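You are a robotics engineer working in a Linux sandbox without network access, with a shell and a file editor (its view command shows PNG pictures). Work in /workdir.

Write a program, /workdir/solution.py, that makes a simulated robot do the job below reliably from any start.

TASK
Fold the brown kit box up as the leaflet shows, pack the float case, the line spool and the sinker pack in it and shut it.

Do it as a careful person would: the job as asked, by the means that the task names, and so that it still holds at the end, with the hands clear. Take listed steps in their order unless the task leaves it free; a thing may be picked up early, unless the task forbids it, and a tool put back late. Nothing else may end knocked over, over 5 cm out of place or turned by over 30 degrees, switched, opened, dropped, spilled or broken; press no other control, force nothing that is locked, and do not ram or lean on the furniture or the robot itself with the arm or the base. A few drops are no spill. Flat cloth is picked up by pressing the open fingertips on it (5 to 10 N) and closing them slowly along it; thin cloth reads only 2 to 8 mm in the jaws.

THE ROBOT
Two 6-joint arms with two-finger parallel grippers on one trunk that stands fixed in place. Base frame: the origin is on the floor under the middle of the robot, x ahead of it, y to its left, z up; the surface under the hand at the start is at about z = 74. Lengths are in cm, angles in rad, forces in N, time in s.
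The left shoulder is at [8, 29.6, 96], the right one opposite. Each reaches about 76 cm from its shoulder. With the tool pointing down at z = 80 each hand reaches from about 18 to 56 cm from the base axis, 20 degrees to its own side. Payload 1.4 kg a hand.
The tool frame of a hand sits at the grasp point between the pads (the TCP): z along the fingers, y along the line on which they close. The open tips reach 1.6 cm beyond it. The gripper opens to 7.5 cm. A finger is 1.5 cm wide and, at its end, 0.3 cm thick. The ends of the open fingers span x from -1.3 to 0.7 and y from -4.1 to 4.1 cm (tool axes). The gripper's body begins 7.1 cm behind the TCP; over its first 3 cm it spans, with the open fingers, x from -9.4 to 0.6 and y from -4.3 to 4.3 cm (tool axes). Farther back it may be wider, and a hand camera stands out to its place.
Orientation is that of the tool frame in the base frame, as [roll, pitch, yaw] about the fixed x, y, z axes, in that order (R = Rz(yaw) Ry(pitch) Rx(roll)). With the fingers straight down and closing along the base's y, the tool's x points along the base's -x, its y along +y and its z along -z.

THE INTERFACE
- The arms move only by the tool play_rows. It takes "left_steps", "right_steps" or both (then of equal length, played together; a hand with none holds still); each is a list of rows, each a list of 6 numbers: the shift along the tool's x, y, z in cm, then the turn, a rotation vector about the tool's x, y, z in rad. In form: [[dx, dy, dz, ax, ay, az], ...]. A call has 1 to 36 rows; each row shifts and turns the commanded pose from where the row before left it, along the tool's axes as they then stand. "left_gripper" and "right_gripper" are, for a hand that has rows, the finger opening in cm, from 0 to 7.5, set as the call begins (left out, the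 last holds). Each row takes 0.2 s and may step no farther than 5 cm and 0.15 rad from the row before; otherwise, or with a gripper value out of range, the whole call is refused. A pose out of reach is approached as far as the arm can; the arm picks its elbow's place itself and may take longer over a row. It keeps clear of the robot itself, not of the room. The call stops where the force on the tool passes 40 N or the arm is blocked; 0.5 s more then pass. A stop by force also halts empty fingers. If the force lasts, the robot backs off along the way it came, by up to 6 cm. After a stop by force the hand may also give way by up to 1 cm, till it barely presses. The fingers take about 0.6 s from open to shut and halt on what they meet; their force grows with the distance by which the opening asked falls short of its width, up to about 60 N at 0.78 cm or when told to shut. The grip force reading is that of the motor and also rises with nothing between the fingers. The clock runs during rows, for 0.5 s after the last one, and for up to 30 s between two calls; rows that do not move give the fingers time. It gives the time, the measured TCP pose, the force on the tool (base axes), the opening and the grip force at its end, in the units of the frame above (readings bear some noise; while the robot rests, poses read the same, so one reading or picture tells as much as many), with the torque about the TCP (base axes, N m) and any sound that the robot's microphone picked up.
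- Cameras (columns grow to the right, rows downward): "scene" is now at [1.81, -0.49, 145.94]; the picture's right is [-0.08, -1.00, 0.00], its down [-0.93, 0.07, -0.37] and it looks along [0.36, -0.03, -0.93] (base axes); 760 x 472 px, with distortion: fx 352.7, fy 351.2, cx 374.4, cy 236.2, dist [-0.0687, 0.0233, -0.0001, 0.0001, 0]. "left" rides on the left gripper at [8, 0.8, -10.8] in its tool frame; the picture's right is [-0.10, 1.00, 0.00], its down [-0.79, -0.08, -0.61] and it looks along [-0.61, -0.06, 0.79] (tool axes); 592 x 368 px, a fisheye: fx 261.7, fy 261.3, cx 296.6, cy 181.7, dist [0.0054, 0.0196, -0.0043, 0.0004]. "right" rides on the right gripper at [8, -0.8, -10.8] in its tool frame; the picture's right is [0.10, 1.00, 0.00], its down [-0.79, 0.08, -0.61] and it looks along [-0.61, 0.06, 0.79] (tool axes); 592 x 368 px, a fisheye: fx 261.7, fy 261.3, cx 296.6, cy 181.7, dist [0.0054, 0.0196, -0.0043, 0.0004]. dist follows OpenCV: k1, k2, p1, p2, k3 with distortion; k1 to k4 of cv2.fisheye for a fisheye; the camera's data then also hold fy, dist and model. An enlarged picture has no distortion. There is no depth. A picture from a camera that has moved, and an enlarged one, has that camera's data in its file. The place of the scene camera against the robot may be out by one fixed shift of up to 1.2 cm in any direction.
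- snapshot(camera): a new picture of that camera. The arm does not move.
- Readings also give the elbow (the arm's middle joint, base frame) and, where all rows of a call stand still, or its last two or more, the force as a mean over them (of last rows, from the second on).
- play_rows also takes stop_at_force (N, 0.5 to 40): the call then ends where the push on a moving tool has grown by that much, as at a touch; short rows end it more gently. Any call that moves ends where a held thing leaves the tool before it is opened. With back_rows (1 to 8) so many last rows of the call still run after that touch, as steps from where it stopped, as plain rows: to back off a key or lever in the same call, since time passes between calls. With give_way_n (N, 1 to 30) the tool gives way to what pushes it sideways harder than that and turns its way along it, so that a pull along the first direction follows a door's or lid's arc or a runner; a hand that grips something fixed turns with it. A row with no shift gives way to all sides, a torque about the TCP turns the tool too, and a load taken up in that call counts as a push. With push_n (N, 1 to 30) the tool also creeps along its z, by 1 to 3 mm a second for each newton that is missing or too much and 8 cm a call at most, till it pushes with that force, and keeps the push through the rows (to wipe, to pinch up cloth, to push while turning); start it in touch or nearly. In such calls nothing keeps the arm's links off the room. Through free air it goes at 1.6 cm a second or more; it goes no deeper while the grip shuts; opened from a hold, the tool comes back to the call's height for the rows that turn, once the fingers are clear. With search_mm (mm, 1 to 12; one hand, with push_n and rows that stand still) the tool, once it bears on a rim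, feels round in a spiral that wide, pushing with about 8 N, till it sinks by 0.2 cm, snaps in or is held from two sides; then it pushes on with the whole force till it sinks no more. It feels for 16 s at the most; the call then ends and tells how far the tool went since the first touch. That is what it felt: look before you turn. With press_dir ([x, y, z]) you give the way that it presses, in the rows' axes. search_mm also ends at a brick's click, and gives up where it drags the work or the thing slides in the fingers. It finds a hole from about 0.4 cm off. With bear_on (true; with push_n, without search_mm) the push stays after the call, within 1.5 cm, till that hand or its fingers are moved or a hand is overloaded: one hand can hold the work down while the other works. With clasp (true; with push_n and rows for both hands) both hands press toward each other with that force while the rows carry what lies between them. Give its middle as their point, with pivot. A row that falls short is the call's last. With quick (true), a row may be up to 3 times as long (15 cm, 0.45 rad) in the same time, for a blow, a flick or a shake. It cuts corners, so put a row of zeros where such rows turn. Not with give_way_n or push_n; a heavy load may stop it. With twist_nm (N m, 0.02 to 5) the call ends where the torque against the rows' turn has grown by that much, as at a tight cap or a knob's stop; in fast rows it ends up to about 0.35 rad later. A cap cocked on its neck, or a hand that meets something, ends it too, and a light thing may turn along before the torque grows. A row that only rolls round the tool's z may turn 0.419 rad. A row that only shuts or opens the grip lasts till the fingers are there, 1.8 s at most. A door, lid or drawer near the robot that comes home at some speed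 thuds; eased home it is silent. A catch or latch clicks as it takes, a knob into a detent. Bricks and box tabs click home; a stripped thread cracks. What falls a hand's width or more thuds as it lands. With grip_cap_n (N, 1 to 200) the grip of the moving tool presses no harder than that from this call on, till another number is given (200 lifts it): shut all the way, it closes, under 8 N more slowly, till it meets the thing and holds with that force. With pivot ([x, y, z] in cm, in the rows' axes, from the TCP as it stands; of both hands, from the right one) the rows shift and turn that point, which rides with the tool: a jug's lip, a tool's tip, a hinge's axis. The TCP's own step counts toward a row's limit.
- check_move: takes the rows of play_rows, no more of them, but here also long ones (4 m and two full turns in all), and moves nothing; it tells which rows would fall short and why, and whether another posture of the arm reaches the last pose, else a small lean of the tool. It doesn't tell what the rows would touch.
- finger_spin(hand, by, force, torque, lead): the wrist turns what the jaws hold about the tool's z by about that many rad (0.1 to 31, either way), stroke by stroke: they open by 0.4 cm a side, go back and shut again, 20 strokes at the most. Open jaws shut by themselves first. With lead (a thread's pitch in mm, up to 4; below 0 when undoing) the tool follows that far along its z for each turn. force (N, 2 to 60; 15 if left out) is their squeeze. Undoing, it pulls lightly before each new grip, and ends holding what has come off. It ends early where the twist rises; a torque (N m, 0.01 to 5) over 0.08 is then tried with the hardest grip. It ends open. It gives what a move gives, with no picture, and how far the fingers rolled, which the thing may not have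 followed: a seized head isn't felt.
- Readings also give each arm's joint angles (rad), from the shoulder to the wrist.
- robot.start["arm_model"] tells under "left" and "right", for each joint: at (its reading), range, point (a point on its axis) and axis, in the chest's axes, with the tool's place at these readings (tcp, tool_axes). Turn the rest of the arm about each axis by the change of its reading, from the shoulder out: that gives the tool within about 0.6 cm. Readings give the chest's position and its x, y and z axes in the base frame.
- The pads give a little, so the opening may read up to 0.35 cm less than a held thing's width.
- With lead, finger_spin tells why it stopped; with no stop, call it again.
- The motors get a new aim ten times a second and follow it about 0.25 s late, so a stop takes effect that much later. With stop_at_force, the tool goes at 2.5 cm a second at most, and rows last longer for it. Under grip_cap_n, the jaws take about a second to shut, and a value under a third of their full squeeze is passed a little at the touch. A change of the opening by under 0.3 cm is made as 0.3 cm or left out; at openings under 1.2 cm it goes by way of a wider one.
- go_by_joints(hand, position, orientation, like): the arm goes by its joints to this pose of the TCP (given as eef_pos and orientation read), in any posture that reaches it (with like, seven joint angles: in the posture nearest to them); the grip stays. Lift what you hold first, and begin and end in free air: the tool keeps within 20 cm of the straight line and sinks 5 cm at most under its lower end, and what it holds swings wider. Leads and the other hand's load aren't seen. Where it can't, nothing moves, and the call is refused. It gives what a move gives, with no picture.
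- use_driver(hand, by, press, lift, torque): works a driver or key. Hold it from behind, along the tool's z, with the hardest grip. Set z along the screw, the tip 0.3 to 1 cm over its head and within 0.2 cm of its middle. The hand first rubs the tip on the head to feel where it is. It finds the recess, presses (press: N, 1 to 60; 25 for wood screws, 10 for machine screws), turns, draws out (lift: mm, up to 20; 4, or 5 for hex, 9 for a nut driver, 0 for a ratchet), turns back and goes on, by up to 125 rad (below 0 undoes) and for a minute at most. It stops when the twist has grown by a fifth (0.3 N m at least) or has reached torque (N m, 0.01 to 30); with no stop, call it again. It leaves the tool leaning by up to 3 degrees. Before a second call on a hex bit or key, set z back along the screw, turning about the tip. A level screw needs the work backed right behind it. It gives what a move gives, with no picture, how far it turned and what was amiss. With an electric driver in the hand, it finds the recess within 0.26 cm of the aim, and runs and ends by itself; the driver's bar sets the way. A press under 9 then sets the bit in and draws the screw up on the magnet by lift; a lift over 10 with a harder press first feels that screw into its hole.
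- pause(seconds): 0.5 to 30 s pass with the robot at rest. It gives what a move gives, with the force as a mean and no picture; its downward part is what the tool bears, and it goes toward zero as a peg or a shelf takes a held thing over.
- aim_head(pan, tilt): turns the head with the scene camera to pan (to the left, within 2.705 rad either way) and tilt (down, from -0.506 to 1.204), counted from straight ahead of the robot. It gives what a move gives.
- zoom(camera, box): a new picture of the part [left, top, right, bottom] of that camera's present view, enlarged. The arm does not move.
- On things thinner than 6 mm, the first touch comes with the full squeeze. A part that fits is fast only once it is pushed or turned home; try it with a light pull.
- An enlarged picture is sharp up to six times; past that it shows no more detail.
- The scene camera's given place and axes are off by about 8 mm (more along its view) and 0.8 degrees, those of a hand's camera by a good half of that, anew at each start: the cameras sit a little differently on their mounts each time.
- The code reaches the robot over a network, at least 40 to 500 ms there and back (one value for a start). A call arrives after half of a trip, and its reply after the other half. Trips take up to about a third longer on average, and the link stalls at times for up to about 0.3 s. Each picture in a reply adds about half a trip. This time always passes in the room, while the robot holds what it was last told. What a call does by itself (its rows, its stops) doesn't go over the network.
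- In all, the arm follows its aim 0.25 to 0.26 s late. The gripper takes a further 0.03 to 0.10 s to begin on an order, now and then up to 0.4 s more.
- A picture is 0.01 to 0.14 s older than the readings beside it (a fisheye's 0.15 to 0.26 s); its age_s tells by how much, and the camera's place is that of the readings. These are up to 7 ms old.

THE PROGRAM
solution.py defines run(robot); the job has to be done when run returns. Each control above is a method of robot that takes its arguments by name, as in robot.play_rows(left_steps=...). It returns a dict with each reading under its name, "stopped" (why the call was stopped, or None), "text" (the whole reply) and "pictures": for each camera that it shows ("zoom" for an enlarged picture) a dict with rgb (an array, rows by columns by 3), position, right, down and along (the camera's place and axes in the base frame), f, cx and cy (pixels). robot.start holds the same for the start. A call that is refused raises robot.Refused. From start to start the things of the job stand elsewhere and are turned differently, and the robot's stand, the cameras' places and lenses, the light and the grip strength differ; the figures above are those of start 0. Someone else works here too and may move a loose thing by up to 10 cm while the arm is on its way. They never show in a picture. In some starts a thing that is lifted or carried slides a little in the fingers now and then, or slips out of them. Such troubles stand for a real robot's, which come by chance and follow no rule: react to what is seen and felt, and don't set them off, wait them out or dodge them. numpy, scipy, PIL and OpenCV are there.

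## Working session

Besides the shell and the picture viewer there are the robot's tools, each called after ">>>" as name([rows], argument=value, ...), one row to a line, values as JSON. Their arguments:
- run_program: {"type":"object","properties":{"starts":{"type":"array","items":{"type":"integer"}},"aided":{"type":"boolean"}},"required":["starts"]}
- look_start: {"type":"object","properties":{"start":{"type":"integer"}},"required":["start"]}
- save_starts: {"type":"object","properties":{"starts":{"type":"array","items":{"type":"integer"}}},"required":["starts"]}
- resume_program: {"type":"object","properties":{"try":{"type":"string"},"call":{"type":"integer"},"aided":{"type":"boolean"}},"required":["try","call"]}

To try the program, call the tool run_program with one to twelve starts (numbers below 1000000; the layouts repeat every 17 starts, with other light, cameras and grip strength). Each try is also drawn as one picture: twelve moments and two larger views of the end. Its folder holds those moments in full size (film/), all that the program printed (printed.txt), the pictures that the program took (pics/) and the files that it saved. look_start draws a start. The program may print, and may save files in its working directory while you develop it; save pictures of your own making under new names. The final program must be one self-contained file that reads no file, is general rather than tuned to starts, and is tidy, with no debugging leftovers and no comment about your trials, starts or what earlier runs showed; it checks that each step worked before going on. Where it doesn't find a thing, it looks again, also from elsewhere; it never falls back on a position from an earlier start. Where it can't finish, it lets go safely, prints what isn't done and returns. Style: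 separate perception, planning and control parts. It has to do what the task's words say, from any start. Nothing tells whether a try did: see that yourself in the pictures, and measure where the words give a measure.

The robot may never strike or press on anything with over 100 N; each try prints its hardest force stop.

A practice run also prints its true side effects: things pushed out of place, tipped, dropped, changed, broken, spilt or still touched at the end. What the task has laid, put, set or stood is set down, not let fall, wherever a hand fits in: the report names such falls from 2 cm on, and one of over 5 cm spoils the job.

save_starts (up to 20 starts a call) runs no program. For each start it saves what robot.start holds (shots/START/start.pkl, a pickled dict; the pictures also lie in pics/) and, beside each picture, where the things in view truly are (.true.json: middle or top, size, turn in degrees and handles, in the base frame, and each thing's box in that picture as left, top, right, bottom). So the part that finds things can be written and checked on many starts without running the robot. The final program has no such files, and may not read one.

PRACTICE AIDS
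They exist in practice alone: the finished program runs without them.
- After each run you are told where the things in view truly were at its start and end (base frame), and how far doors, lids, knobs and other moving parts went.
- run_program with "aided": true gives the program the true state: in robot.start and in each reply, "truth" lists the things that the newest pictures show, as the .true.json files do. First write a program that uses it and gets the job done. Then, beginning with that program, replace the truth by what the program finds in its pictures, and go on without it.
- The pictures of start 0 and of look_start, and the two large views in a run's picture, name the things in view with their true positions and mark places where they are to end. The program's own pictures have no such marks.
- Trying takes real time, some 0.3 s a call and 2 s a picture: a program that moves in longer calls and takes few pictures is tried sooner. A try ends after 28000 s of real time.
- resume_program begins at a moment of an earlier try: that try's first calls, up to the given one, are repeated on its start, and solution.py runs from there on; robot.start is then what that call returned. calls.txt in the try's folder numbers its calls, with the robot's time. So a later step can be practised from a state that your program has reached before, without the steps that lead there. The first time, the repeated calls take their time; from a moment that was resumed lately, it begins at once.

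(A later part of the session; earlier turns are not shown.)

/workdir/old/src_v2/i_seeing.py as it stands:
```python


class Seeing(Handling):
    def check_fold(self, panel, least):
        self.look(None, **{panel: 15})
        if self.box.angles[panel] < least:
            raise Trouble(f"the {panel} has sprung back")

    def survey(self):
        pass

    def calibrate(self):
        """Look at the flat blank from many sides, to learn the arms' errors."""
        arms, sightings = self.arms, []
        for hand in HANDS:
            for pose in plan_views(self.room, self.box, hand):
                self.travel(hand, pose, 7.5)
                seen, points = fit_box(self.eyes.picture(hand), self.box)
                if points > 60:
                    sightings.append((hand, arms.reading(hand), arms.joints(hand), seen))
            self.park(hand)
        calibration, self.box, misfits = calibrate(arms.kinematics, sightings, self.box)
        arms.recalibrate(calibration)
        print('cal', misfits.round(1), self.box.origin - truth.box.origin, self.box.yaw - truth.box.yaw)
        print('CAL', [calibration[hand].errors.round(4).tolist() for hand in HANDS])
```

```bash
cd /workdir; cat src/j_steps.py src/k_run.py
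```

```text
# ======================================================================================
# Control: the steps of the job
# ======================================================================================

class Job(Seeing):

    def locked(self):
        """Whether both tabs of the inner wall have been heard to click."""
        return self.arms.clicks >= 2

    def recover(self, trouble):
        """Let go, find the things again, and put them elsewhere if the hands did not get at them."""
        self.let_go()
        if self.box is not NO_BOX:
            self.look_anew()
            self.watch_items()
        if isinstance(trouble, NoWay):
            if self.locked():
                self.leave_box()
            else:
                self.clear_space()
                if self.box.angles["front ear-"] > 60:
                    self.set_down()

    # ---- handles

    def raise_lid(self):
        """Hold the base down and lift the lid by the flap's cut edge, till it stays clear of the table."""
        for _ in range(8):
            push = plan_push(self.room, self.box)
            if not push:
                break
            self.push_blank(*push)
        press, lift = plan_lid_lift(self.room, self.box)
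        arms, hand = self.arms, lift.fork.hand
        self.hold_down(press)
        self.approach(hand, lambda box: lift.pose(box, 0, 1, 4), lift.OPENING)
        box = self.box

        def lifting(angle, along, across, beyond=0.0):
            force = lift.bent(box, angle).place("lid")[1] @ vec(0, -along, across)
            return arms.pushing(hand, lift.pose(box, angle, beyond), force, lift.on_tool)

        def on_edge():
            return np.linalg.norm(box.local(arms.tip(hand, lift.on_tool))[1:] - (13.26, 0)) > 17.75

        for down in (7, 9, 11, 13):
            arms.follow(hand, [lift.pose(box, 0, 1, height) for height in TOUCH_DOWN]
                        + [lifting(0, 0, -force, 1) for force in np.linspace(0, down, 4)])
            arms.go(hand, lifting(0, down / 3, -down, -0.4), rows=5)
            arms.go(hand, lifting(0, 9, 1 - down), rows=5)
            if on_edge():
                arms.go(hand, lifting(0, 8, 0), rows=2)
                arms.follow(hand, [lifting(angle, 7, angle / 7) for angle in (0.5, 1, 2, 3, 5, 7, 9)])
                if on_edge():
                    break
            arms.go(hand, shifted(arms.pose(hand), 4 * UP))
        else:
            raise Trouble("the fingertip does not catch the flap's edge")
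        arms.follow(hand, [lifting(angle, 7, 1.5) for angle in np.linspace(11, lift.TOP, 17)])
        arms.follow(hand, [lifting(angle, 3.5, 0) for angle in np.linspace(lift.TOP, lift.LET_GO + 2, 8)]
                    + [lift.pose(box, lift.LET_GO, 1.5), lift.pose(box, lift.LET_GO, 1.5, 4)])
        self.box = box.folded({"lid": 13})
        self.let_up()
        self.look(hand)
        if self.box.angles["back"] + self.box.angles["lid"] < LEAST_LIFT:
            raise Trouble("the lid has not come up")

    def hold_flap(self):
        """The flap is the box's handle till the ears are in."""
        hand = lid_hand(self.box)
        if hand not in self.grips:
            if self.box.angles["back"] + self.box.angles["lid"] < LEAST_LIFT:
                self.raise_lid()
            self.take(*plan_handle(self.room, self.box))
        return self.grips[hand]

    def hold_front(self):
        """The double front wall is the box's handle from then on."""
        hand = other(lid_hand(self.box))
        if hand not in self.grips:
            self.take(plan_front_handle(self.room, self.box), 0)
        return self.grips[hand]

    # ---- folding

    def fold_side_wall(self, side):
        handle, panel = self.hold_flap(), SIDE[side]
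        place, grip, steep, up, down = plan_side_wall(self.room, self.box.folded(CARRIED), handle, side)
        self.bring(place)
        self.bring(place.rolled(side, up))
        self.take(grip, steep)
        self.crease(place.rolled(side, (up + down) / 2).folded({panel: 85}), place.rolled(side, down).folded({panel: overfold(panel)}))
        self.release(grip.hand)
        self.bring(place.folded({panel: 83}))
        self.check_fold(panel, 70)

    def roll_in(self, grip, steep):
        """Fold an ear or a wing by rolling the hand that pinches it."""
        self.take(grip, steep)
        box, over = self.box, overfold(grip.panel)
        self.crease(box.folded({grip.panel: 0.6 * over - 2}), box.folded({grip.panel: over}))

    def fold_front_ear(self, ear):
        place, grip, steep = plan_rolling_in(self.room, self.box.folded(LOWERED), self.hold_flap(), ear)
        self.bring(place)
        self.roll_in(grip, steep)
        self.release(grip.hand)

    def set_down(self):
        handle = self.hold_flap()
        place = plan_rest_place(self.room, self.box.folded(LOWERED), handle)
        self.bring(place)
        self.carry(place.folded({"lid": 8, "flap": 32}))
        self.release(handle.hand)
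        self.box = self.box.folded({"lid": 12, "flap": 20})
        self.look(handle.hand)

    def fold_back_ear(self, ear):
        """The hand keeps hold of the ear."""
        hand = lid_hand(self.box)
        if hand in self.grips:
            self.release(hand)
        press, ways = plan_back_ears(self.room, self.box, self.press)
        if not self.press:
            self.hold_down(press)
        self.roll_in(*ways[ear])

    def raise_front(self):
        """One hand tips the box by a back ear, so that the other gets hold of the front's free edge and folds it up."""
        hand = lid_hand(self.box)
        if hand not in self.grips:
            self.take(*plan_ear_handle(self.room, self.box))
        if self.press:
            self.let_up()
        clamp, grip, _ = plan_front(self.room, self.box)
        flat = self.box
        self.travel(grip.hand, backed(grip.steep(flat.pitched(PITCH), 20), 6), grip.opening(20))
        self.carry(flat.pitched(PITCH))
        self.take(grip, 20)
        self.carry(flat.folded(FRONT_HELD))
        self.release(hand)
        self.clamp(clamp)
        self.crease(self.box.folded(FRONT_LET_GO), self.box.folded(FRONT_UP))
        self.release(grip.hand)
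        self.box = self.box.folded({"front": 51, "top": 2, "inner": 2})
        self.check_fold("front", 35)

    def lock_front(self):
        """Roll the wall top and the inner wall over the ears till the tabs click, and keep hold of the double wall."""
        if self.locked():
            return
        clamp, _, way = plan_front(self.room, self.box, self.press)
        arms, hand, fork = self.arms, way.fork.hand, way.fork
        if not self.press:
            self.clamp(clamp)
        if self.box.angles["top"] > way.ROLLED:
            self.catch_inner_wall(way)
        else:
            self.roll_inner_wall(way)
        self.crease_top(way)
        self.seat_tabs(way)
        self.box = self.box.folded(FRONT_DONE)
        handle = Grip(hand, "front", 0, -fork.lean, -fork.facing, 3.0)
        arms.hold_still(hand, 1, grip=2.9, grip_cap_n=200)
        arms.go(hand, handle.pose(self.box), rows=3)
        arms.hold_still(hand, 1, grip=0)
        self.grips[hand] = handle
        self.let_up()

    def bear(self, way, front, tilt, height, opening, inward, down):
        """Stand astride the front wall, and push inward and down with these forces."""
        pose, hand = way.astride(self.box, tilt, height, opening, front), way.fork.hand
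        self.arms.go(hand, self.arms.pushing(hand, pose, self.box.way(0, inward, -down)), rows=3, grip=opening, grip_cap_n=200)

    def roll_inner_wall(self, way):
        arms, hand = self.arms, way.fork.hand
        self.approach(hand, lambda box: way.pose(box, 0, 3), way.OPENING)
        box, self.box = self.box, self.box.folded(FRONT_SPRUNG)
        arms.follow(hand, [way.pose(box, 0, off) for off in (3, 2, 1)]
                    + [arms.pushing(hand, way.pose(box, stage), way.force(box, stage), way.on_tool) for stage in np.linspace(0, 3, 25)])

    def catch_inner_wall(self, way):
        hand = way.fork.hand
        self.approach(hand, lambda box: backed(way.catching(box, box.angles["front"] - 12), 3), 7.5)
        self.arms.go(hand, way.catching(self.box, self.box.angles["front"] - 12), rows=3)
        for front, tilt, opening, inward, down in ((70, 45, 7.5, 3, 0), (90, 45, 7.5, 7, 0), (90, 38, 5.8, 7, 0), (90, 30, way.OPENING, 5, 4)):
            self.bear(way, front, tilt, 3.9, opening, inward, down)

    def crease_top(self, way):
        """Overfold the wall's top.  The ears stand a little high and stop it; rocking under the load settles them."""
        for height, opening in ((4.0, 3.6), (4.35, 2.9), (4.7, way.NARROW)):
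            self.bear(way, 90, 30, height, opening, 3, 8)
        for down in (12, 15, 18, 20):
            self.bear(way, 78, 30, 4.5, way.NARROW, -2, down)
            self.bear(way, 90, 30, 4.4, way.NARROW, 4, down)
        for tilt, height in ((20, 3.5), (10, 2.9)):
            self.bear(way, 90, tilt, height, 2.6, 4, 12)
        self.arms.wait(5)

    def seat_tabs(self, way):
        """Squeeze the inner wall up to the front wall, so that its tabs come over their slots, and press it down till they click."""
        arms, hand, box = self.arms, way.fork.hand, self.box

        def press(pose, *forces):
            for force in forces:
                if not self.locked():
                    arms.go(hand, arms.pushing(hand, pose, -force * UP), rows=3)
            arms.go(hand, arms.pose(hand), rows=2)

        for _ in range(12):
            self.bear(way, 90, 0, 1.6, 3.3, 2, 5)
            arms.go(hand, way.astride(box, 0, 1.6, 1.0), rows=3, grip=2.2)
            arms.hold_still(hand, 1, grip=0)
            if arms.opening(hand) < 1.1 and not self.locked():
                arms.hold_still(hand, 1, grip=0, grip_cap_n=10)
                press(shifted(arms.pose(hand), -0.3 * UP), 10, 15)
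                if not self.locked():
                    arms.follow(hand, [way.astride(box, tilt, 3.2, way.GAP) for tilt in (0, way.TILT)], way.GAP, grip_cap_n=200)
                    press(way.astride(box, way.TILT, 2.6, way.GAP), 12, 20, 27)
            if self.locked():
                return
        raise Trouble("the tabs have not clicked")

    def fold_by_flap(self, over, let_go, rest, pull=0):
        place, grip, steep = plan_flap_grip(self.room, self.box, self.hold_front(), (over, let_go))
        self.bring(place)
        self.take(grip, steep)
        self.crease(self.box.folded(let_go), self.box.folded(over), pull)
        self.release(grip.hand)
        self.box = self.box.folded(rest)
        self.look(grip.hand, back=12, lid=12)

    def raise_back_wall(self):
        self.fold_by_flap(BACK_UP, BACK_LET_GO, BACK_REST, pull=9)
        if self.box.angles["back"] < 12:
            raise Trouble("the back wall has not come up")

    def fold_wing(self, wing):
        place, grip, steep = plan_rolling_in(self.room, self.box, self.hold_front(), wing)
        self.bring(place)
        self.roll_in(grip, steep)
        self.release(grip.hand)
        self.check_fold(wing, 80)

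    def fold_flap(self):
        lid = {name: self.box.angles[name] for name in ("back", "lid")}
        self.fold_by_flap(FLAP_OVER, {**lid, "flap": 72}, {**lid, "flap": 66})
        self.check_fold("flap", 45)

    def leave_box(self):
        handle = self.hold_front()
        self.bring(plan_last_place(self.room, self.box, handle))
        self.release(handle.hand, 3.0)
        self.look(handle.hand)

    # ---- packing

    def reach_for(self, name, lay):
        """Bring a hand over an item and make sure that it still lies there; returns the Pick and the turn at its goal."""
        room, unseen = self.room, None
        if name not in room.items:
            self.locate(name)
        for _ in range(5):
            item = room.items[name]
            pick, turned = plan_item(room, self.box, item, lay)
            self.park(other(pick.hand))
            self.travel(pick.hand, pick.pose(item, 7), 7.5)
            if not self.look_at_item(name, pick.hand) and not (unseen and unseen.matches(item)):
                unseen = item
                self.park(pick.hand)
                self.locate(name)
            elif room.items[name].matches(item):
                return pick, turned
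        raise Trouble(f"the {name} does not stay in its place")

    def move_item(self, name, lay):
        """Pick an item up and set it down at its goal, which `lay(box, turned)` gives."""
        pick, turned = self.reach_for(name, lay)
        arms, room, hand, item = self.arms, self.room, pick.hand, self.room.items[name]
        arms.follow(hand, [pick.pose(item, height) for height in (7, 5, 3, 1.5, 0.6, 0, 0)])
        arms.hold_still(hand, 1, grip=0, grip_cap_n=25)
        self.check_item(hand, item)
        self.cargo, room.loads[hand] = (pick, item), pick.load(room.items.pop(name))
        arms.follow(hand, [pick.pose(item, height) for height in (0.5, 1.5, 3, 4)])
        self.check_item(hand, item)
        high = 7 if self.inside(lay(self.box, turned)) else 4
        self.approach(hand, lambda box: pick.pose(lay(box, turned), high), None)
        self.check_item(hand, item)
        self.lay_item(pick, lay(self.box, turned), high)
        if not self.look_at_item(name, hand):
            self.park(hand)
            self.watch_items()

    def clear_space(self):
        """Set aside the items that lie where the box is to be folded."""
        for name, spot in plan_clearing(self.room, self.box).items():
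            self.move_item(name, lambda box, turned: Item(name, *spot, turned))

    def pack(self, name):
        room = self.room
        self.watch_items()
        if name not in room.items:
            self.locate(name)
        if not self.inside(room.items[name]):
            self.move_item(name, functools.partial(in_box, name, plan_slot(room, self.box, name, self.packed)))
        if not self.inside(room.items[name]):
            raise Trouble(f"the {name} is not in the box")
        item = room.items.pop(name)
        self.packed[name] = (*self.box.local(item.centre)[:2], item.yaw - self.box.yaw)

    # ---- shutting

    def shut(self):
        way = plan_shutting(self.room, self.box)
        self.approach(way.pusher.hand, lambda box: way.raising(way.pusher, box, way.overhang(box)), way.AJAR)
        self.approach(way.tucker.hand, lambda box: way.backing(way.tucker, box, 2.5), 0)
        self.sweep_lid(way)
        self.tuck_flap(way)
        self.press_lid(way)

    def pushing_lid(self, way, lid, backing=0.0):
        """The pusher's aim with the lid at this angle, while it backs the box with a force."""
        force = 2.6 * self.box.folded({"back": 90, "lid": lid}).place("lid")[1][:, 2] + self.box.way(0, -backing, 0)
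        return self.arms.pushing(way.pusher.hand, way.pushing(way.pusher, self.box, lid), force, way.on_pusher)

    def sweep_lid(self, way):
        """Push the back wall up against the other hand, spread the jaws onto the lid, and turn it down till the wings are in."""
        arms, box, pusher, tucker = self.arms, self.box, way.pusher, way.tucker

        def backing(force):
            return arms.pushing(tucker.hand, way.backing(tucker, box), box.way(0, force, 0), way.on_tucker)

        def raising(off, opening, force):
            return arms.pushing(pusher.hand, way.raising(pusher, box, off, opening), box.way(0, -force, 0), pusher.on_tool(opening / 2))

        arms.go(tucker.hand, backing(0), rows=4)
        arms.go(pusher.hand, raising(7, way.AJAR, 0), step=1.5)
        shares = np.r_[np.linspace(0, 1, 15), 1]
        arms.play({pusher.hand: [raising(7 - 7 * share, way.AJAR, 7 * share) for share in shares],
                   tucker.hand: [backing(7 * share) for share in shares]})
        if box.local(arms.tip(pusher.hand))[1] - box.local(arms.tip(tucker.hand))[1] > 17.8:
            raise Trouble("the back wall does not come up")
        for opening in (4, 5.2, 6.4, 7.5):
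            arms.go(pusher.hand, raising(0, opening, 7), grip=opening)
        arms.follow(pusher.hand, [self.pushing_lid(way, lid, 5.5) for lid in np.linspace(way.SPREAD, way.RAISED, 18)])
        arms.play({pusher.hand: [self.pushing_lid(way, way.RAISED, force) for force in (4, 2, 0, 0)],
                   tucker.hand: [backing(force) for force in (5, 3, 1, 0)]})
        self.box = box.folded({"back": 90, "lid": way.RAISED + 2})
        self.look(tucker.hand, back=1)
        if self.box.angles["lid"] < way.RAISED - 10:
            raise Trouble("the wings have not gone in")

    def tuck_flap(self, way):
        """Push the flap in past the front wall, and lower the lid till the flap is caught behind that wall."""
        arms, box, pusher, tucker = self.arms, self.box, way.pusher, way.tucker
        bent, tucked = box.folded({"flap": way.TUCKED["flap"]}), box.folded(way.TUCKED)

        def tucking(state, force):
            return arms.pushing(tucker.hand, way.tucking(tucker, state), force * state.place("flap")[1][:, 2], way.on_tucker)

        arms.follow(tucker.hand, [way.backing(tucker, box, 2.5), way.tucking(tucker, box, 2), way.tucking(tucker, box, 0.5)])
        shares = np.linspace(0, 1, 9)[1:]
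        arms.play({pusher.hand: [self.pushing_lid(way, way.RAISED, 3.5 * share) for share in shares],
                   tucker.hand: [tucking(box.toward(bent, share), 3.5 * share) for share in shares]})
        arms.play({pusher.hand: [self.pushing_lid(way, way.RAISED + (80 - way.RAISED) * share, 3.5) for share in shares],
                   tucker.hand: [tucking(bent.toward(tucked, share), 3.5) for share in shares]})
        arms.go(pusher.hand, self.pushing_lid(way, 85, 3.5), rows=3)
        arms.play({pusher.hand: [self.pushing_lid(way, 85, force) for force in (3, 2, 1, 0)],
                   tucker.hand: [tucking(tucked, force) for force in (2, 1, 0)] + [shifted(way.tucking(tucker, tucked, 2), UP)]})
        self.box = box.folded({"lid": 86, "flap": 90})

    def press_lid(self, way):
        arms, box, tucker = self.arms, self.box, way.tucker
        arms.follow(tucker.hand, [shifted(arms.aim[tucker.hand], 4 * UP), way.pressing(tucker, box, 4)])
        self.look(tucker.hand, back=1, flap=15)
        if self.box.angles["lid"] < 78:
            raise Trouble("the flap has not gone in")
        arms.go(tucker.hand, way.pressing(tucker, box, 0), rows=5)
        arms.go(tucker.hand, arms.pushing(tucker.hand, way.pressing(tucker, box, 0), -7 * UP), rows=4)
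        self.withdraw(way.pusher.hand, box.way(0, 3, 6))
        arms.wait(8)
        arms.follow(tucker.hand, [way.pressing(tucker, box, height) for height in (0, 1, 3, 6)])
        arms.wait(3)
        self.box = box.folded({"lid": 90})
        self.look(tucker.hand, back=3)
        if self.box.angles["back"] + self.box.angles["lid"] < 175:
            raise Trouble("the lid does not stay shut")

    def steps(self):
        """(what, how) pairs, in their order."""
        def each(words, method, *things):
            return [(words.format(thing), functools.partial(method, thing)) for thing in things]

        return [("find the things", self.survey),
                ("make room for folding", self.clear_space),
                *each("fold side wall {:+}", self.fold_side_wall, 1, -1),
                *each("fold {}", self.fold_front_ear, "front ear+", "front ear-"),
                ("set the box down", self.set_down),
                *each("fold {}", self.fold_back_ear, "back ear+", "back ear-"),
                ("fold the front wall", self.raise_front),
                ("lock the inner wall", self.lock_front),
                ("fold the back wall", self.raise_back_wall),
                *each("fold {}", self.fold_wing, "wing+", "wing-"),
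                ("fold the flap", self.fold_flap),
                ("put the box ready for packing", self.leave_box),
                *each("pack the {}", self.pack, *Item.SIZES),
                ("shut the lid", self.shut)]


def attempt(job, step, tries=4):
    """Do a step; after a failure let go of the box, find the things again and try it a little differently."""
    last = None
    for failures in range(tries):
        job.room.whim = 0.5 * failures
        try:
            if last:
                job.recover(last)
            return step()
        except (Trouble, job.arms.robot.Refused) as trouble:
            print(f"trouble: {trouble}")
            last = trouble
    raise Trouble("it failed too often")


def run(robot):
    job = Job(robot)
    steps = job.steps()
    try:
        while steps:
            attempt(job, steps[0][1])
            del steps[0]
    except Trouble:
        print("not done:", "; ".join(what for what, _ in steps))
    finally:
        job.let_go()
```

```bash
cd /workdir; cat src/h_job.py src/i_seeing.py
```

```text
# ======================================================================================
# Control: handling the box
# ======================================================================================

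TOUCH_DOWN = (4, 2.5, 1.5, 0.8, 0.4)      # the heights by which a fingertip comes down gently


class Handling:
    """The box as it is believed to stand, the hands' holds on it, and the moves that all steps share."""

    def __init__(self, robot):
        self.arms = Arms(robot)
        self.eyes = Eyes(self.arms)
        self.room = Room(self.arms.kinematics, Table(np.ones(MAP.shape, bool)))
        self.box, self.press, self.cargo, self.grips, self.packed = NO_BOX, None, None, self.arms.laden, {}

    # ---- free moves

    def beside(self, hand):
        """The stance of the other arm."""
        return self.room.stance(other(hand), self.arms.pose(other(hand)), self.arms.opening(other(hand)))

    def travel(self, hand, pose, opening=None):
        arms = self.arms
        path = route(self.room, self.box, hand, arms.aim[hand], pose, arms.opening(hand) if opening is None else opening, self.beside(hand))
        arms.follow(hand, path + [pose], opening, **({} if opening is None else {"grip_cap_n": 200}))
        arms.realign(hand)

    def park(self, hand):
        if np.linalg.norm(self.arms.aim[hand][0] - PARKED[hand][0]) > 3:
            self.travel(hand, PARKED[hand])

    def withdraw(self, hand, by):
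        """Shift a hand, as far as it reaches."""
        poses = straight(self.arms.aim[hand], shifted(self.arms.aim[hand], by), 1.5)
        poses = list(itertools.takewhile(lambda pose: self.room.within_reach(hand, pose), poses))
        if poses:
            self.arms.follow(hand, poses)

    def make_way(self, hand, moments):
        """Move a free hand aside if it is in the way at one of these (box, the other arm's stance) moments."""
        def in_the_way(pose, as_it_is=False):
            stance = self.room.stance(hand, pose, self.arms.opening(hand))
            stance.room *= 2
            least = self.room.strain(NO_BOX, stance) if as_it_is else 0
            return max(self.room.strain(box, stance, beside) for box, beside in moments) > max(0.3, least)

        if in_the_way(self.arms.aim[hand], as_it_is=True):
            aside = vec(0, 1 if hand == "left" else -1, 0)
            poses = (shifted(self.arms.aim[hand], far * unit(way)) for far in (6, 12) for way in (UP, UP + aside, aside))
            self.travel(hand, next(itertools.filterfalse(in_the_way, poses), PARKED[hand]))

    def approach(self, hand, pose_at, opening, **doubts):
        """Go to a pose that depends on the box's place and look from there, till the box is where it was expected."""
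        for _ in range(3):
            pose = pose_at(self.box)
            if other(hand) not in self.grips and not self.press:
                self.make_way(other(hand), [(NO_BOX, self.room.stance(hand, pose, opening or 0))])
            self.travel(hand, pose, opening)
            self.look(hand, **doubts)
            if np.linalg.norm(pose_at(self.box)[0] - pose[0]) < 3:
                return
        raise Trouble("the box does not stay in its place")

    # ---- pinching

    def take(self, grip, steep):
        """Pinch a panel, coming `steep` degrees steeper than it stands; the panel turns up into the jaws."""
        arms, hand = self.arms, grip.hand
        self.approach(hand, lambda box: backed(grip.steep(box, steep), 4), grip.opening(steep))
        arms.follow(hand, [backed(grip.steep(self.box, steep), back) for back in (4, 2.6, 1.3, 0, 0)])
        self.box = self.box.folded({grip.panel: self.box.angles[grip.panel] + steep})
        arms.go(hand, grip.pose(self.box), rows=4, grip=0, grip_cap_n=200)
        arms.hold_still(hand, 1, grip=0)
        self.grips[hand] = grip
        self.check_grips()

    def check_grips(self):
        for hand, grip in list(self.grips.items()):
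            if not 0.1 < self.arms.opening(hand) < 1.2:
                del self.grips[hand]
                raise Trouble(f"the {hand} hand does not hold the {grip.panel}")

    def release(self, hand, opening=4.0):
        self.arms.hold_still(hand, 1, grip=opening, grip_cap_n=200)
        self.grips.pop(hand, None)
        self.withdraw(hand, -4.5 * self.arms.aim[hand][1][:, 2])

    def carry(self, *states, pulls=(0, 0), step=2.5, angle=0.09):
        """Take the box through the given states, with all hands that grip it.

        The hands pull the lid taut between them, with a force that runs through the values of `pulls`."""
        boxes = []
        for goal in states:
            last = (boxes or [self.box])[-1]
            between = [last.toward(goal, share) for share in (0, 0.5, 1)]
            n = max(sum(len(straight(grip.pose(a), grip.pose(b), step, angle)) for a, b in zip(between, between[1:]))
                    for grip in self.grips.values())
            boxes += [last.toward(goal, i / n) for i in range(1, n + 1)]
        paths, shares = {}, np.linspace(0, 1, len(boxes) + 1)[1:]
        for hand, grip in self.grips.items():
            q, Q = grip.pose(self.box)
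            p, R = (q, Q) if pulls[0] else self.arms.aim[hand]
            tensions = np.interp(shares, np.linspace(0, 1, len(pulls)), pulls) * (1 if grip.panel == "flap" else -1)
            paths[hand] = []
            for box, share, tension in zip(boxes, shares, tensions):
                t, T = grip.pose(box)
                pose = t + (p - q) * (1 - share), rot(rotvec(R @ Q.T) * (1 - share)) @ T
                paths[hand].append(self.arms.kinematics[hand].pushing(pose, box.place("lid")[1][:, 1] * tension, box.on_panel("lid", 0, 28.55)))
        try:
            self.arms.play(paths)
        finally:
            self.box = min([self.box] + boxes, key=lambda box: sum(apart(grip.pose(box), self.arms.pose(hand)) for hand, grip in self.grips.items()))
        self.box = boxes[-1]
        self.check_grips()

    def bring(self, place):
        """Carry the box to a place with the one hand that grips it, the other hand making way."""
        (holder, grip), = self.grips.items()
        states = [self.box.toward(place, share) for share in (0.25, 0.5, 0.75, 1)]
        self.make_way(other(holder), [(state, self.room.holding(grip, state)) for state in states])
        self.carry(place)

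    def crease(self, rest, over, pull=0):
        """Fold by way of `rest` to `over`, let the crease set, and come back."""
        self.carry(rest, over, pulls=(0, pull, pull, pull))
        self.arms.wait(7)
        self.carry(rest, pulls=(pull, 0))

    # ---- pinning

    def hold_down(self, press):
        """Pin the box to the table."""
        arms, hand, high = self.arms, press.hand, 3 if self.box.angles["side+"] < 20 else 7
        self.approach(hand, lambda box: press.pose(box, high), 0)
        arms.follow(hand, [press.pose(self.box, height) for height in (high, 3, 1.8, 0.9, 0.5)])
        self.press = press
        arms.go(hand, arms.pushing(hand, press.pose(self.box), -22 * UP, press.on_tool), rows=4)

    def clamp(self, grip):
        """Pin the box to the table by a side wall, which is held upright."""
        self.take(grip, 0)
        self.press, self.box = self.grips.pop(grip.hand), self.box.folded({grip.panel: UPRIGHT})
        self.arms.go(grip.hand, self.arms.pushing(grip.hand, grip.pose(self.box), -20 * UP), rows=4)

    def let_up(self):
        press, self.press = self.press, None
        self.arms.follow(press.hand, [shifted(self.arms.pose(press.hand), 0.5 * UP)])
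        if isinstance(press, Grip):
            self.release(press.hand)
        else:
            self.withdraw(press.hand, (4.5 if self.box.angles["side+"] < 20 else 7.5) * UP)

    def push_blank(self, push, place):
        """Push the flat blank to a place, with fingertips that slide on the table."""
        arms, hand, before = self.arms, push.fork.hand, self.box
        self.approach(hand, lambda box: push.pose(box, 1.5, 4), 0)
        box = self.box

        def sliding(pose, along):
            return arms.pushing(hand, pose, along - 4 * UP, push.on_tool)

        if np.linalg.norm(box.origin - before.origin) < 1.5:
            poses = [push.pose(box, off) for off in (1.5, 0.75)] + [push.pose(box.toward(place, share)) for share in np.linspace(0, 1, 16)]
            arms.follow(hand, [push.pose(box, 1.5, height) for height in (*TOUCH_DOWN, 0)] + [sliding(poses[0], 0)] * 2
                        + [sliding(pose, 2 * unit(poses[-1][0] - poses[0][0])) for pose in poses[1:]] + [sliding(poses[-1], 0)])
            self.box = place
            arms.follow(hand, [push.pose(place, off, height) for off, height in ((0.3, 0), (1, 0.6), (1, 2.5), (1, 4))])
            self.look(hand)

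    # ---- carrying items

    def check_item(self, hand, item):
        if abs(self.arms.opening(hand) - item.size[1]) > 0.8:
            self.cargo, self.room.loads[hand] = None, NO_LOAD
            raise Trouble(f"the {hand} hand does not hold the {item.name}")

    def lay_item(self, pick, goal, high):
        arms, hand = self.arms, pick.hand
        arms.follow(hand, [pick.pose(goal, height) for height in (*np.arange(high, 2, -1.5), 1.3, 0.5, 0, -0.3, -0.3)])
        self.check_item(hand, goal)
        if arms.pose(hand)[0][2] > pick.pose(goal)[0][2] + 2.3:
            arms.go(hand, pick.pose(goal, high))
            raise Trouble(f"the {goal.name} does not go down")
        arms.hold_still(hand, 2, grip=goal.size[1] + 0.8)
        self.cargo, self.room.loads[hand], self.room.items[goal.name] = None, NO_LOAD, goal
        arms.follow(hand, [pick.pose(goal, height) for height in (0.5, 1.5, 3, 5, 7.5)])

    # ---- letting go

    def put_back(self):
        if self.cargo:
            pick, item = self.cargo
            self.check_item(pick.hand, item)
            self.travel(pick.hand, pick.pose(item, 4))
            self.lay_item(pick, item, 4)

    def let_go(self):
        """Set down what is held, and take both hands away."""
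        for move in (self.put_back, self.lower, self.open_hands, *(functools.partial(self.park, hand) for hand in HANDS)):
            with contextlib.suppress(Trouble):
                move()

    def lower(self):
        for hand, grip in list(self.grips.items()):
            if not 0.1 < self.arms.opening(hand) < 1.2 or len(self.grips) > 1 and hand == list(self.grips)[-1]:
                self.release(hand)
                self.box = self.box.folded({grip.panel: 0.55 * self.box.angles[grip.panel]})
        if self.grips and self.box.R[2, 2] < cosd(4):
            self.bring(self.box.levelled())

    def open_hands(self):
        """A hand that pins the box down leaves last."""
        for hand in HANDS:
            if np.linalg.norm(self.arms.aim[hand][0] - PARKED[hand][0]) > 3 and not (self.press and self.press.hand == hand):
                opening = self.arms.opening(hand)
                self.release(hand, max(4.5, opening) if opening > 0.1 else 0)
        if self.press:
            self.let_up()
        self.box = self.box.levelled()


# ======================================================================================
# Control: keeping track of the things
# ======================================================================================

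class Seeing(Handling):
    """Looks, and corrects what is believed of the arms, the box and the items."""

    FLAT = [0.01] * len(CREASES)
    DOUBTS = {"back": 6, "lid": 8, "flap": 10, "side": 3, "front": 4, "top": 3, "inner": 3, "wing": 3, "front ear": 1, "back ear": 1}
    MISFIT = 14         # cm2 on which a picture may differ from the box
    LIKENESS = 0.63     # how well a picture has to fit an item; 0.2 less will do for a close look at its known place

    # ---- at the start

    def survey(self):
        for hand in HANDS:
            self.park(hand)
        for pan in (0.0, 0.15, -0.15):
            self.arms.reply = self.arms.robot.aim_head(pan=pan, tilt=1.03)
            if self.find_blank() and self.calibrate():
                self.room.table = Table(find_top(self.eyes.view("scene"), self.box.solids()))
                return self.watch_items()
        raise Trouble("the flat blank is not found")

    def find_blank(self):
        view = self.eyes.view("scene")
        top = MAP.cover([MAP.points[find_top(view)]], view.eye)
        box = Evidence(view, top).place(Box.on_table(*MAP.points[top].mean(0)[:2], 0), range(-180, 180, 6), 40)
        box, _, count = fit_box([(view, 1.5, 1)], box, [3, 3, 0.01, 0.01, 0.01, 5] + self.FLAT, reach=2.5)
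        if count > 120:
            self.box, self.room.table = box.levelled(), Table(find_top(view, box.solids()))
            self.watch_items()
        return count > 120

    def calibrate(self):
        """Look at the flat blank from many sides, to learn the errors of the arms and the cameras."""
        arms, eyes, sightings, free = self.arms, self.eyes, [], [4, 4, 4, 6, 6, 6] + self.FLAT
        arms.recalibrate({hand: Calibration(arms.models[hand]) for hand in HANDS})
        before = fit_box([(eyes.close_view(np.vstack(self.box.solids()), 8), 0.01, 0.01)], self.box, free)[0]
        for hand in HANDS:
            for pose in plan_views(self.room, self.box, hand):
                self.travel(hand, pose, 7.5)
                view = eyes.view(hand)
                guess = Evidence(view, MAP.depth(~MAP.cover(self.box.solids(), view.eye)) < 7).place(self.box, range(-9, 10, 3), 7)
                seen, _, count = fit_box([(view, 0.01, 0.01)], guess, free)
                if count > 60:
                    sightings.append((hand, arms.reading(hand), arms.joints(hand), seen))
            self.park(hand)
        view = eyes.close_view(np.vstack(self.box.solids()), 8)
        after, _, count = fit_box([(view, 0.01, 0.01)], before, free)
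        if count < 120 or np.linalg.norm(after.origin - before.origin) > 0.7:
            return False
        calibration, self.box, misfits = calibrate(arms.models, sightings, self.box)
        arms.recalibrate(calibration)
        eyes.correct_scene(view, fit_box([(view, 1.5, 1)], self.box, [0.001] * 6 + self.FLAT)[1][0])
        return all(sum(sighting[0] == hand and misfit < 5 for sighting, misfit in zip(sightings, misfits)) >= 4 for hand in HANDS)

    # ---- the box

    def look(self, hand=None, **doubts):
        """Fit the box to new pictures, among which that of `hand` counts most; `doubts` are those of creases, in degrees."""
        box, eyes = self.box if self.grips else self.box.levelled(), self.eyes
        locked = ("front", "top", "inner", "side") if box.angles["inner"] > 95 else ()
        doubts = {name: 0.5 if name.rstrip("+-") in locked else doubts.get(name, self.DOUBTS[name.rstrip("+-")]) for name in CREASES}
        doubt = [*((1.5, 1.5, 1, 5, 5, 4) if self.grips else (1.5, 1.5, 0.03, 0.2, 0.2, 4)), *doubts.values()]
        views = [(eyes.close_view(np.vstack(box.solids()), 13), 0.1, 0.1)]
        views += [(eyes.view(camera), *((0.06, 0.15) if camera == hand else (0.25, 0.6)))
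                  for camera in HANDS if not (self.press and self.press.hand == camera)]
        holds = [(grip, self.arms.pose(holder)) for holder, grip in self.grips.items()]
        self.box = follow_box(views, self.room.table.top, box, doubt, holds, self.MISFIT)
        for grip, pose in holds:
            grip.settle(self.box, pose)

    def look_anew(self):
        """Find the box again when little is known of how it stands; the lid may have sprung back."""
        believed = self.box
        for kept in (0.55, 1):
            with contextlib.suppress(Trouble):
                self.box = believed.folded({name: kept * believed.angles[name] for name in ("back", "lid")})
                return self.look(**{name: 10 if "ear" in name else 25 for name in CREASES})
        raise Trouble("the box is not found again")

    def check_fold(self, panel, least):
        self.look(**{panel: 15})
        if self.box.angles[panel] < least:
            raise Trouble(f"the {panel} has sprung back")

    # ---- the items

    def inside(self, item):
        return max(abs(self.box.local(item.centre)[:2])) < 8

    def vacant(self, name):
        """A test of where an item's middle can be: on the table, and clear of the other items."""
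        items = [*self.room.items.values(), *(in_box(packed, slot[:2], self.box, slot[2]) for packed, slot in self.packed.items())]
        return lambda points: np.all([self.room.table.margin(points) > 1] + [item.distance(points) > 1.5 for item in items if item.name != name], 0)

    def note_item(self, view, score, item, least=LIKENESS):
        """Refine a likely find in `view(item)`, and keep it if the item is really there."""
        if score > least - 0.15:
            score, item = find_item(view(item), self.vacant(item.name), item.name, item.centre, 1.5, item.yaw + np.arange(-12, 13, 3), 7)
        if score > least:
            self.room.items[item.name] = item
        return score > least

    def watch_items(self):
        """See where the items lie that are not packed and not hidden."""
        view = self.eyes.view("scene")
        for name in Item.SIZES:
            if name not in self.packed:
                item, vacant = self.room.items.get(name), self.vacant(name)
                if not item or not self.note_item(lambda _: view, *find_item(view, vacant, name, item.centre, 2, [item.yaw])):
                    self.note_item(lambda found: self.eyes.close_view(found.centre, 13), *search_item(view, vacant, name, self.room.table))

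    def look_at_item(self, name, hand):
        """Look for an item round its known place with a hand's camera; tells whether it was seen."""
        known, view = self.room.items[name], self.eyes.view(hand)
        score, item = find_item(view, self.vacant(name), name, known.centre, 12, known.yaw + np.arange(0, 360, 15))
        return self.note_item(lambda _: view, score, item, self.LIKENESS - 0.2 * item.matches(known))

    def locate(self, name):
        """Find an item anew: with the scene camera, and failing that with the hands' cameras from several places."""
        self.room.items.pop(name, None)
        self.watch_items()
        for ahead, hand in itertools.product((0, 14, 22), HANDS):
            if name in self.room.items:
                return
            self.travel(hand, shifted(PARKED[hand], vec(ahead, -np.sign(PARKED[hand][0][1]) * ahead, 0)))
            view = self.eyes.view(hand)
            self.note_item(lambda _: view, *search_item(view, self.vacant(name), name, self.room.table))
            self.park(hand)
            self.watch_items()
        if name not in self.room.items:
            raise Trouble(f"the {name} is not found")
```

```bash
cd /workdir; cat dev/tr.sh; cat dev/off.py; cat dev/b.sh; grep -n "==\|trouble" runs/074_start31/printed.txt | head -50; tail -5 runs/074_start31/printed.txt | cut -c1-300
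```

```text
#!/bin/bash
# tr.sh RUN : troubles, with the step they happened in
for d in /workdir/runs/$1*; do echo "--- $(basename $d)"; awk '/^== /{s=$0; shown=0; next} /^(trouble|not done|END|File|[A-Za-z]*Error)/ || (/^!!/ && !/held thing/) {if(!shown && !/^END/){print substr(s,1,60); shown=1}; print "   " substr($0,1,170)}' $d/log.txt; done
# offline import of the library
import glob,pickle,sys,json,time
src=''.join(open(f).read() for f in sorted(glob.glob('/workdir/src/[a-z]_*.py')))
exec(compile(src,'src','exec'))
np.set_printoptions(precision=2, suppress=True, linewidth=200)
def start(n): return pickle.load(open(f'/workdir/shots/{n}/start.pkl','rb'))
class Fake:
    def __init__(s,n): s.start=start(n)
def things(n): return {t['name']:t for f in glob.glob(f'/workdir/shots/{n}/pics/*.true.json') for t in json.load(open(f))['things']}
TOPS=pickle.load(open('/workdir/dev/tops.pkl','rb'))
for n,(m,dx,dy) in {3:(5,0,0),13:(6,-2,0),14:(2,-4,0),15:(7,0,5),16:(7,0,10)}.items(): TOPS.setdefault(n,np.roll(TOPS[m],(2*dx,2*dy),(0,1)))
def setup(n):
    T=things(n); b=T['brown kit box']; A=Arms(Fake(n))
    room=Room(A.kinematics,Table(TOPS[n])); room.items={k:Item(k,*T[k]['centre'][:2],T[k]['yaw']) for k in Item.SIZES}
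    return A,room,Box.on_table(*b['centre'][:2],b['yaw'])
def bs(b): return f'({b.origin[0]:.0f},{b.origin[1]:.0f},{b.yaw%360:.0f})'
def unplain(o):
    if isinstance(o,dict): return {k:unplain(v) for k,v in o.items()}
    if isinstance(o,(tuple,list)) and o and isinstance(o[0],str) and o[0] in ('Box','Grip','Item','Press','Pick'):
        if o[0]=='Box': return Box(*o[1:])
        g=object.__new__(globals()[o[0]]); g.__dict__.update(o[1]); return g
    if isinstance(o,(tuple,list)): return type(o)(unplain(v) for v in o)
    return o
def fmt(v,n=1): return '['+' '.join(f'{x:.{n}f}' for x in v)+']'
def rundir(tag): return glob.glob('/workdir/runs/'+tag)[0]
import zlib
def load_state(tag,n=None,step=None):
    A={k:unplain(pickle.loads(zlib.decompress(v))) for k,v in pickle.load(open(rundir(tag)+'/states.pkl','rb')).items()}
    S=A[n] if n is not None else [s for s in A.values() if s['step']==step][0]
    class R: start=S['start']
    J=Job(R); a=J.arms; a.reply=S['reply']; a.recalibrate({h:Calibration(a.models[h],S['cal'][h]) for h in HANDS})
    a.aim,a.sent,J.box=S['aim'],S['sent'],S['box']; J.grips.update(S['grips']); J.press,J.packed=S['press'],S['packed']
    J.room.table=Table(np.unpackbits(S['top'])[:MAP.shape[0]*MAP.shape[1]].reshape(MAP.shape)>0); J.room.items=S['items']; J.S=S
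    return J
def why(room,box,st,beside=None):
    centres,radii=st.balls; near=centres[:-7]; r=radii[:-7]; f=box.distance(near[:18],st.touching)-r[:18]
    o={'room':st.room,'plate':st.from_plate().min(),'table':(near[18:,2]-TABLE_Z-r[18:]).min(),'boxF':f.min(),'boxH':(box.distance(near[18:])-r[18:]).min(),
       'leaf':(room.table.clearance(near)-r).min(),'items':min([(i.distance(near)-r).min() for i in room.items.values()]+[99])}
    if beside is not None:
        c,q=beside.balls; o['arm']=(np.linalg.norm(centres[:,None]-c,axis=2)-radii[:,None]-q).min()
    return ' '.join(f'{k}={v:.2f}' for k,v in o.items() if v<(0.25 if k=='room' else 5 if k=='arm' else 2))
from PIL import Image
def picture(path):
    p=json.load(open(path[:-4]+'.json')); p=p.get('camera',p) if isinstance(p.get('camera'),dict) else p; p['rgb']=np.array(Image.open(path).convert('RGB')); return p
def calibrated(J,path):
    p=picture(path); v=View(p); h=path[:-4].split('_')[-1]
    if h in ('scene','zoom'): return v.moved(*J.S['scene'])
    p0=json.load(open(path.rsplit('/',1)[0]+f'/000_{h}.json')); s=J.S['start']; t0=vec(*s[h+'_eef_pos']); R0=Rotation.from_euler('xyz',s[h+'_orientation']).as_matrix()
    A0=np.array([p0[a] for a in ('right','down','along')]).T; R=Rotation.from_matrix(v.axes@np.linalg.inv(A0)@R0).as_matrix(); t=v.eye-R@R0.T@(vec(*p0['position'])-t0)
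    return v.moved(*J.arms.calibration[h].view((t,R),J.arms.models[h].solve((t,R))[0]))
#!/bin/bash
# b.sh [experiment|-] [run call]
cd /workdir
python3 - "$2" "$3" > tmp/state.py <<'P'
import sys,pickle,glob
if sys.argv[1]:
    d=glob.glob('runs/'+sys.argv[1]+'*')[0]; n=int(sys.argv[2])
    print('STATE =',repr((n,pickle.load(open(d+'/states.pkl','rb'))[n])))
else: print('STATE = None')
P
X="$1"; [ -z "$X" -o "$X" = "-" ] && X=/dev/null
cat src/[a-z]_*.py tmp/state.py dev/dbg.py "$X" > solution.py; python3 -c "import ast;ast.parse(open('solution.py').read())"
```

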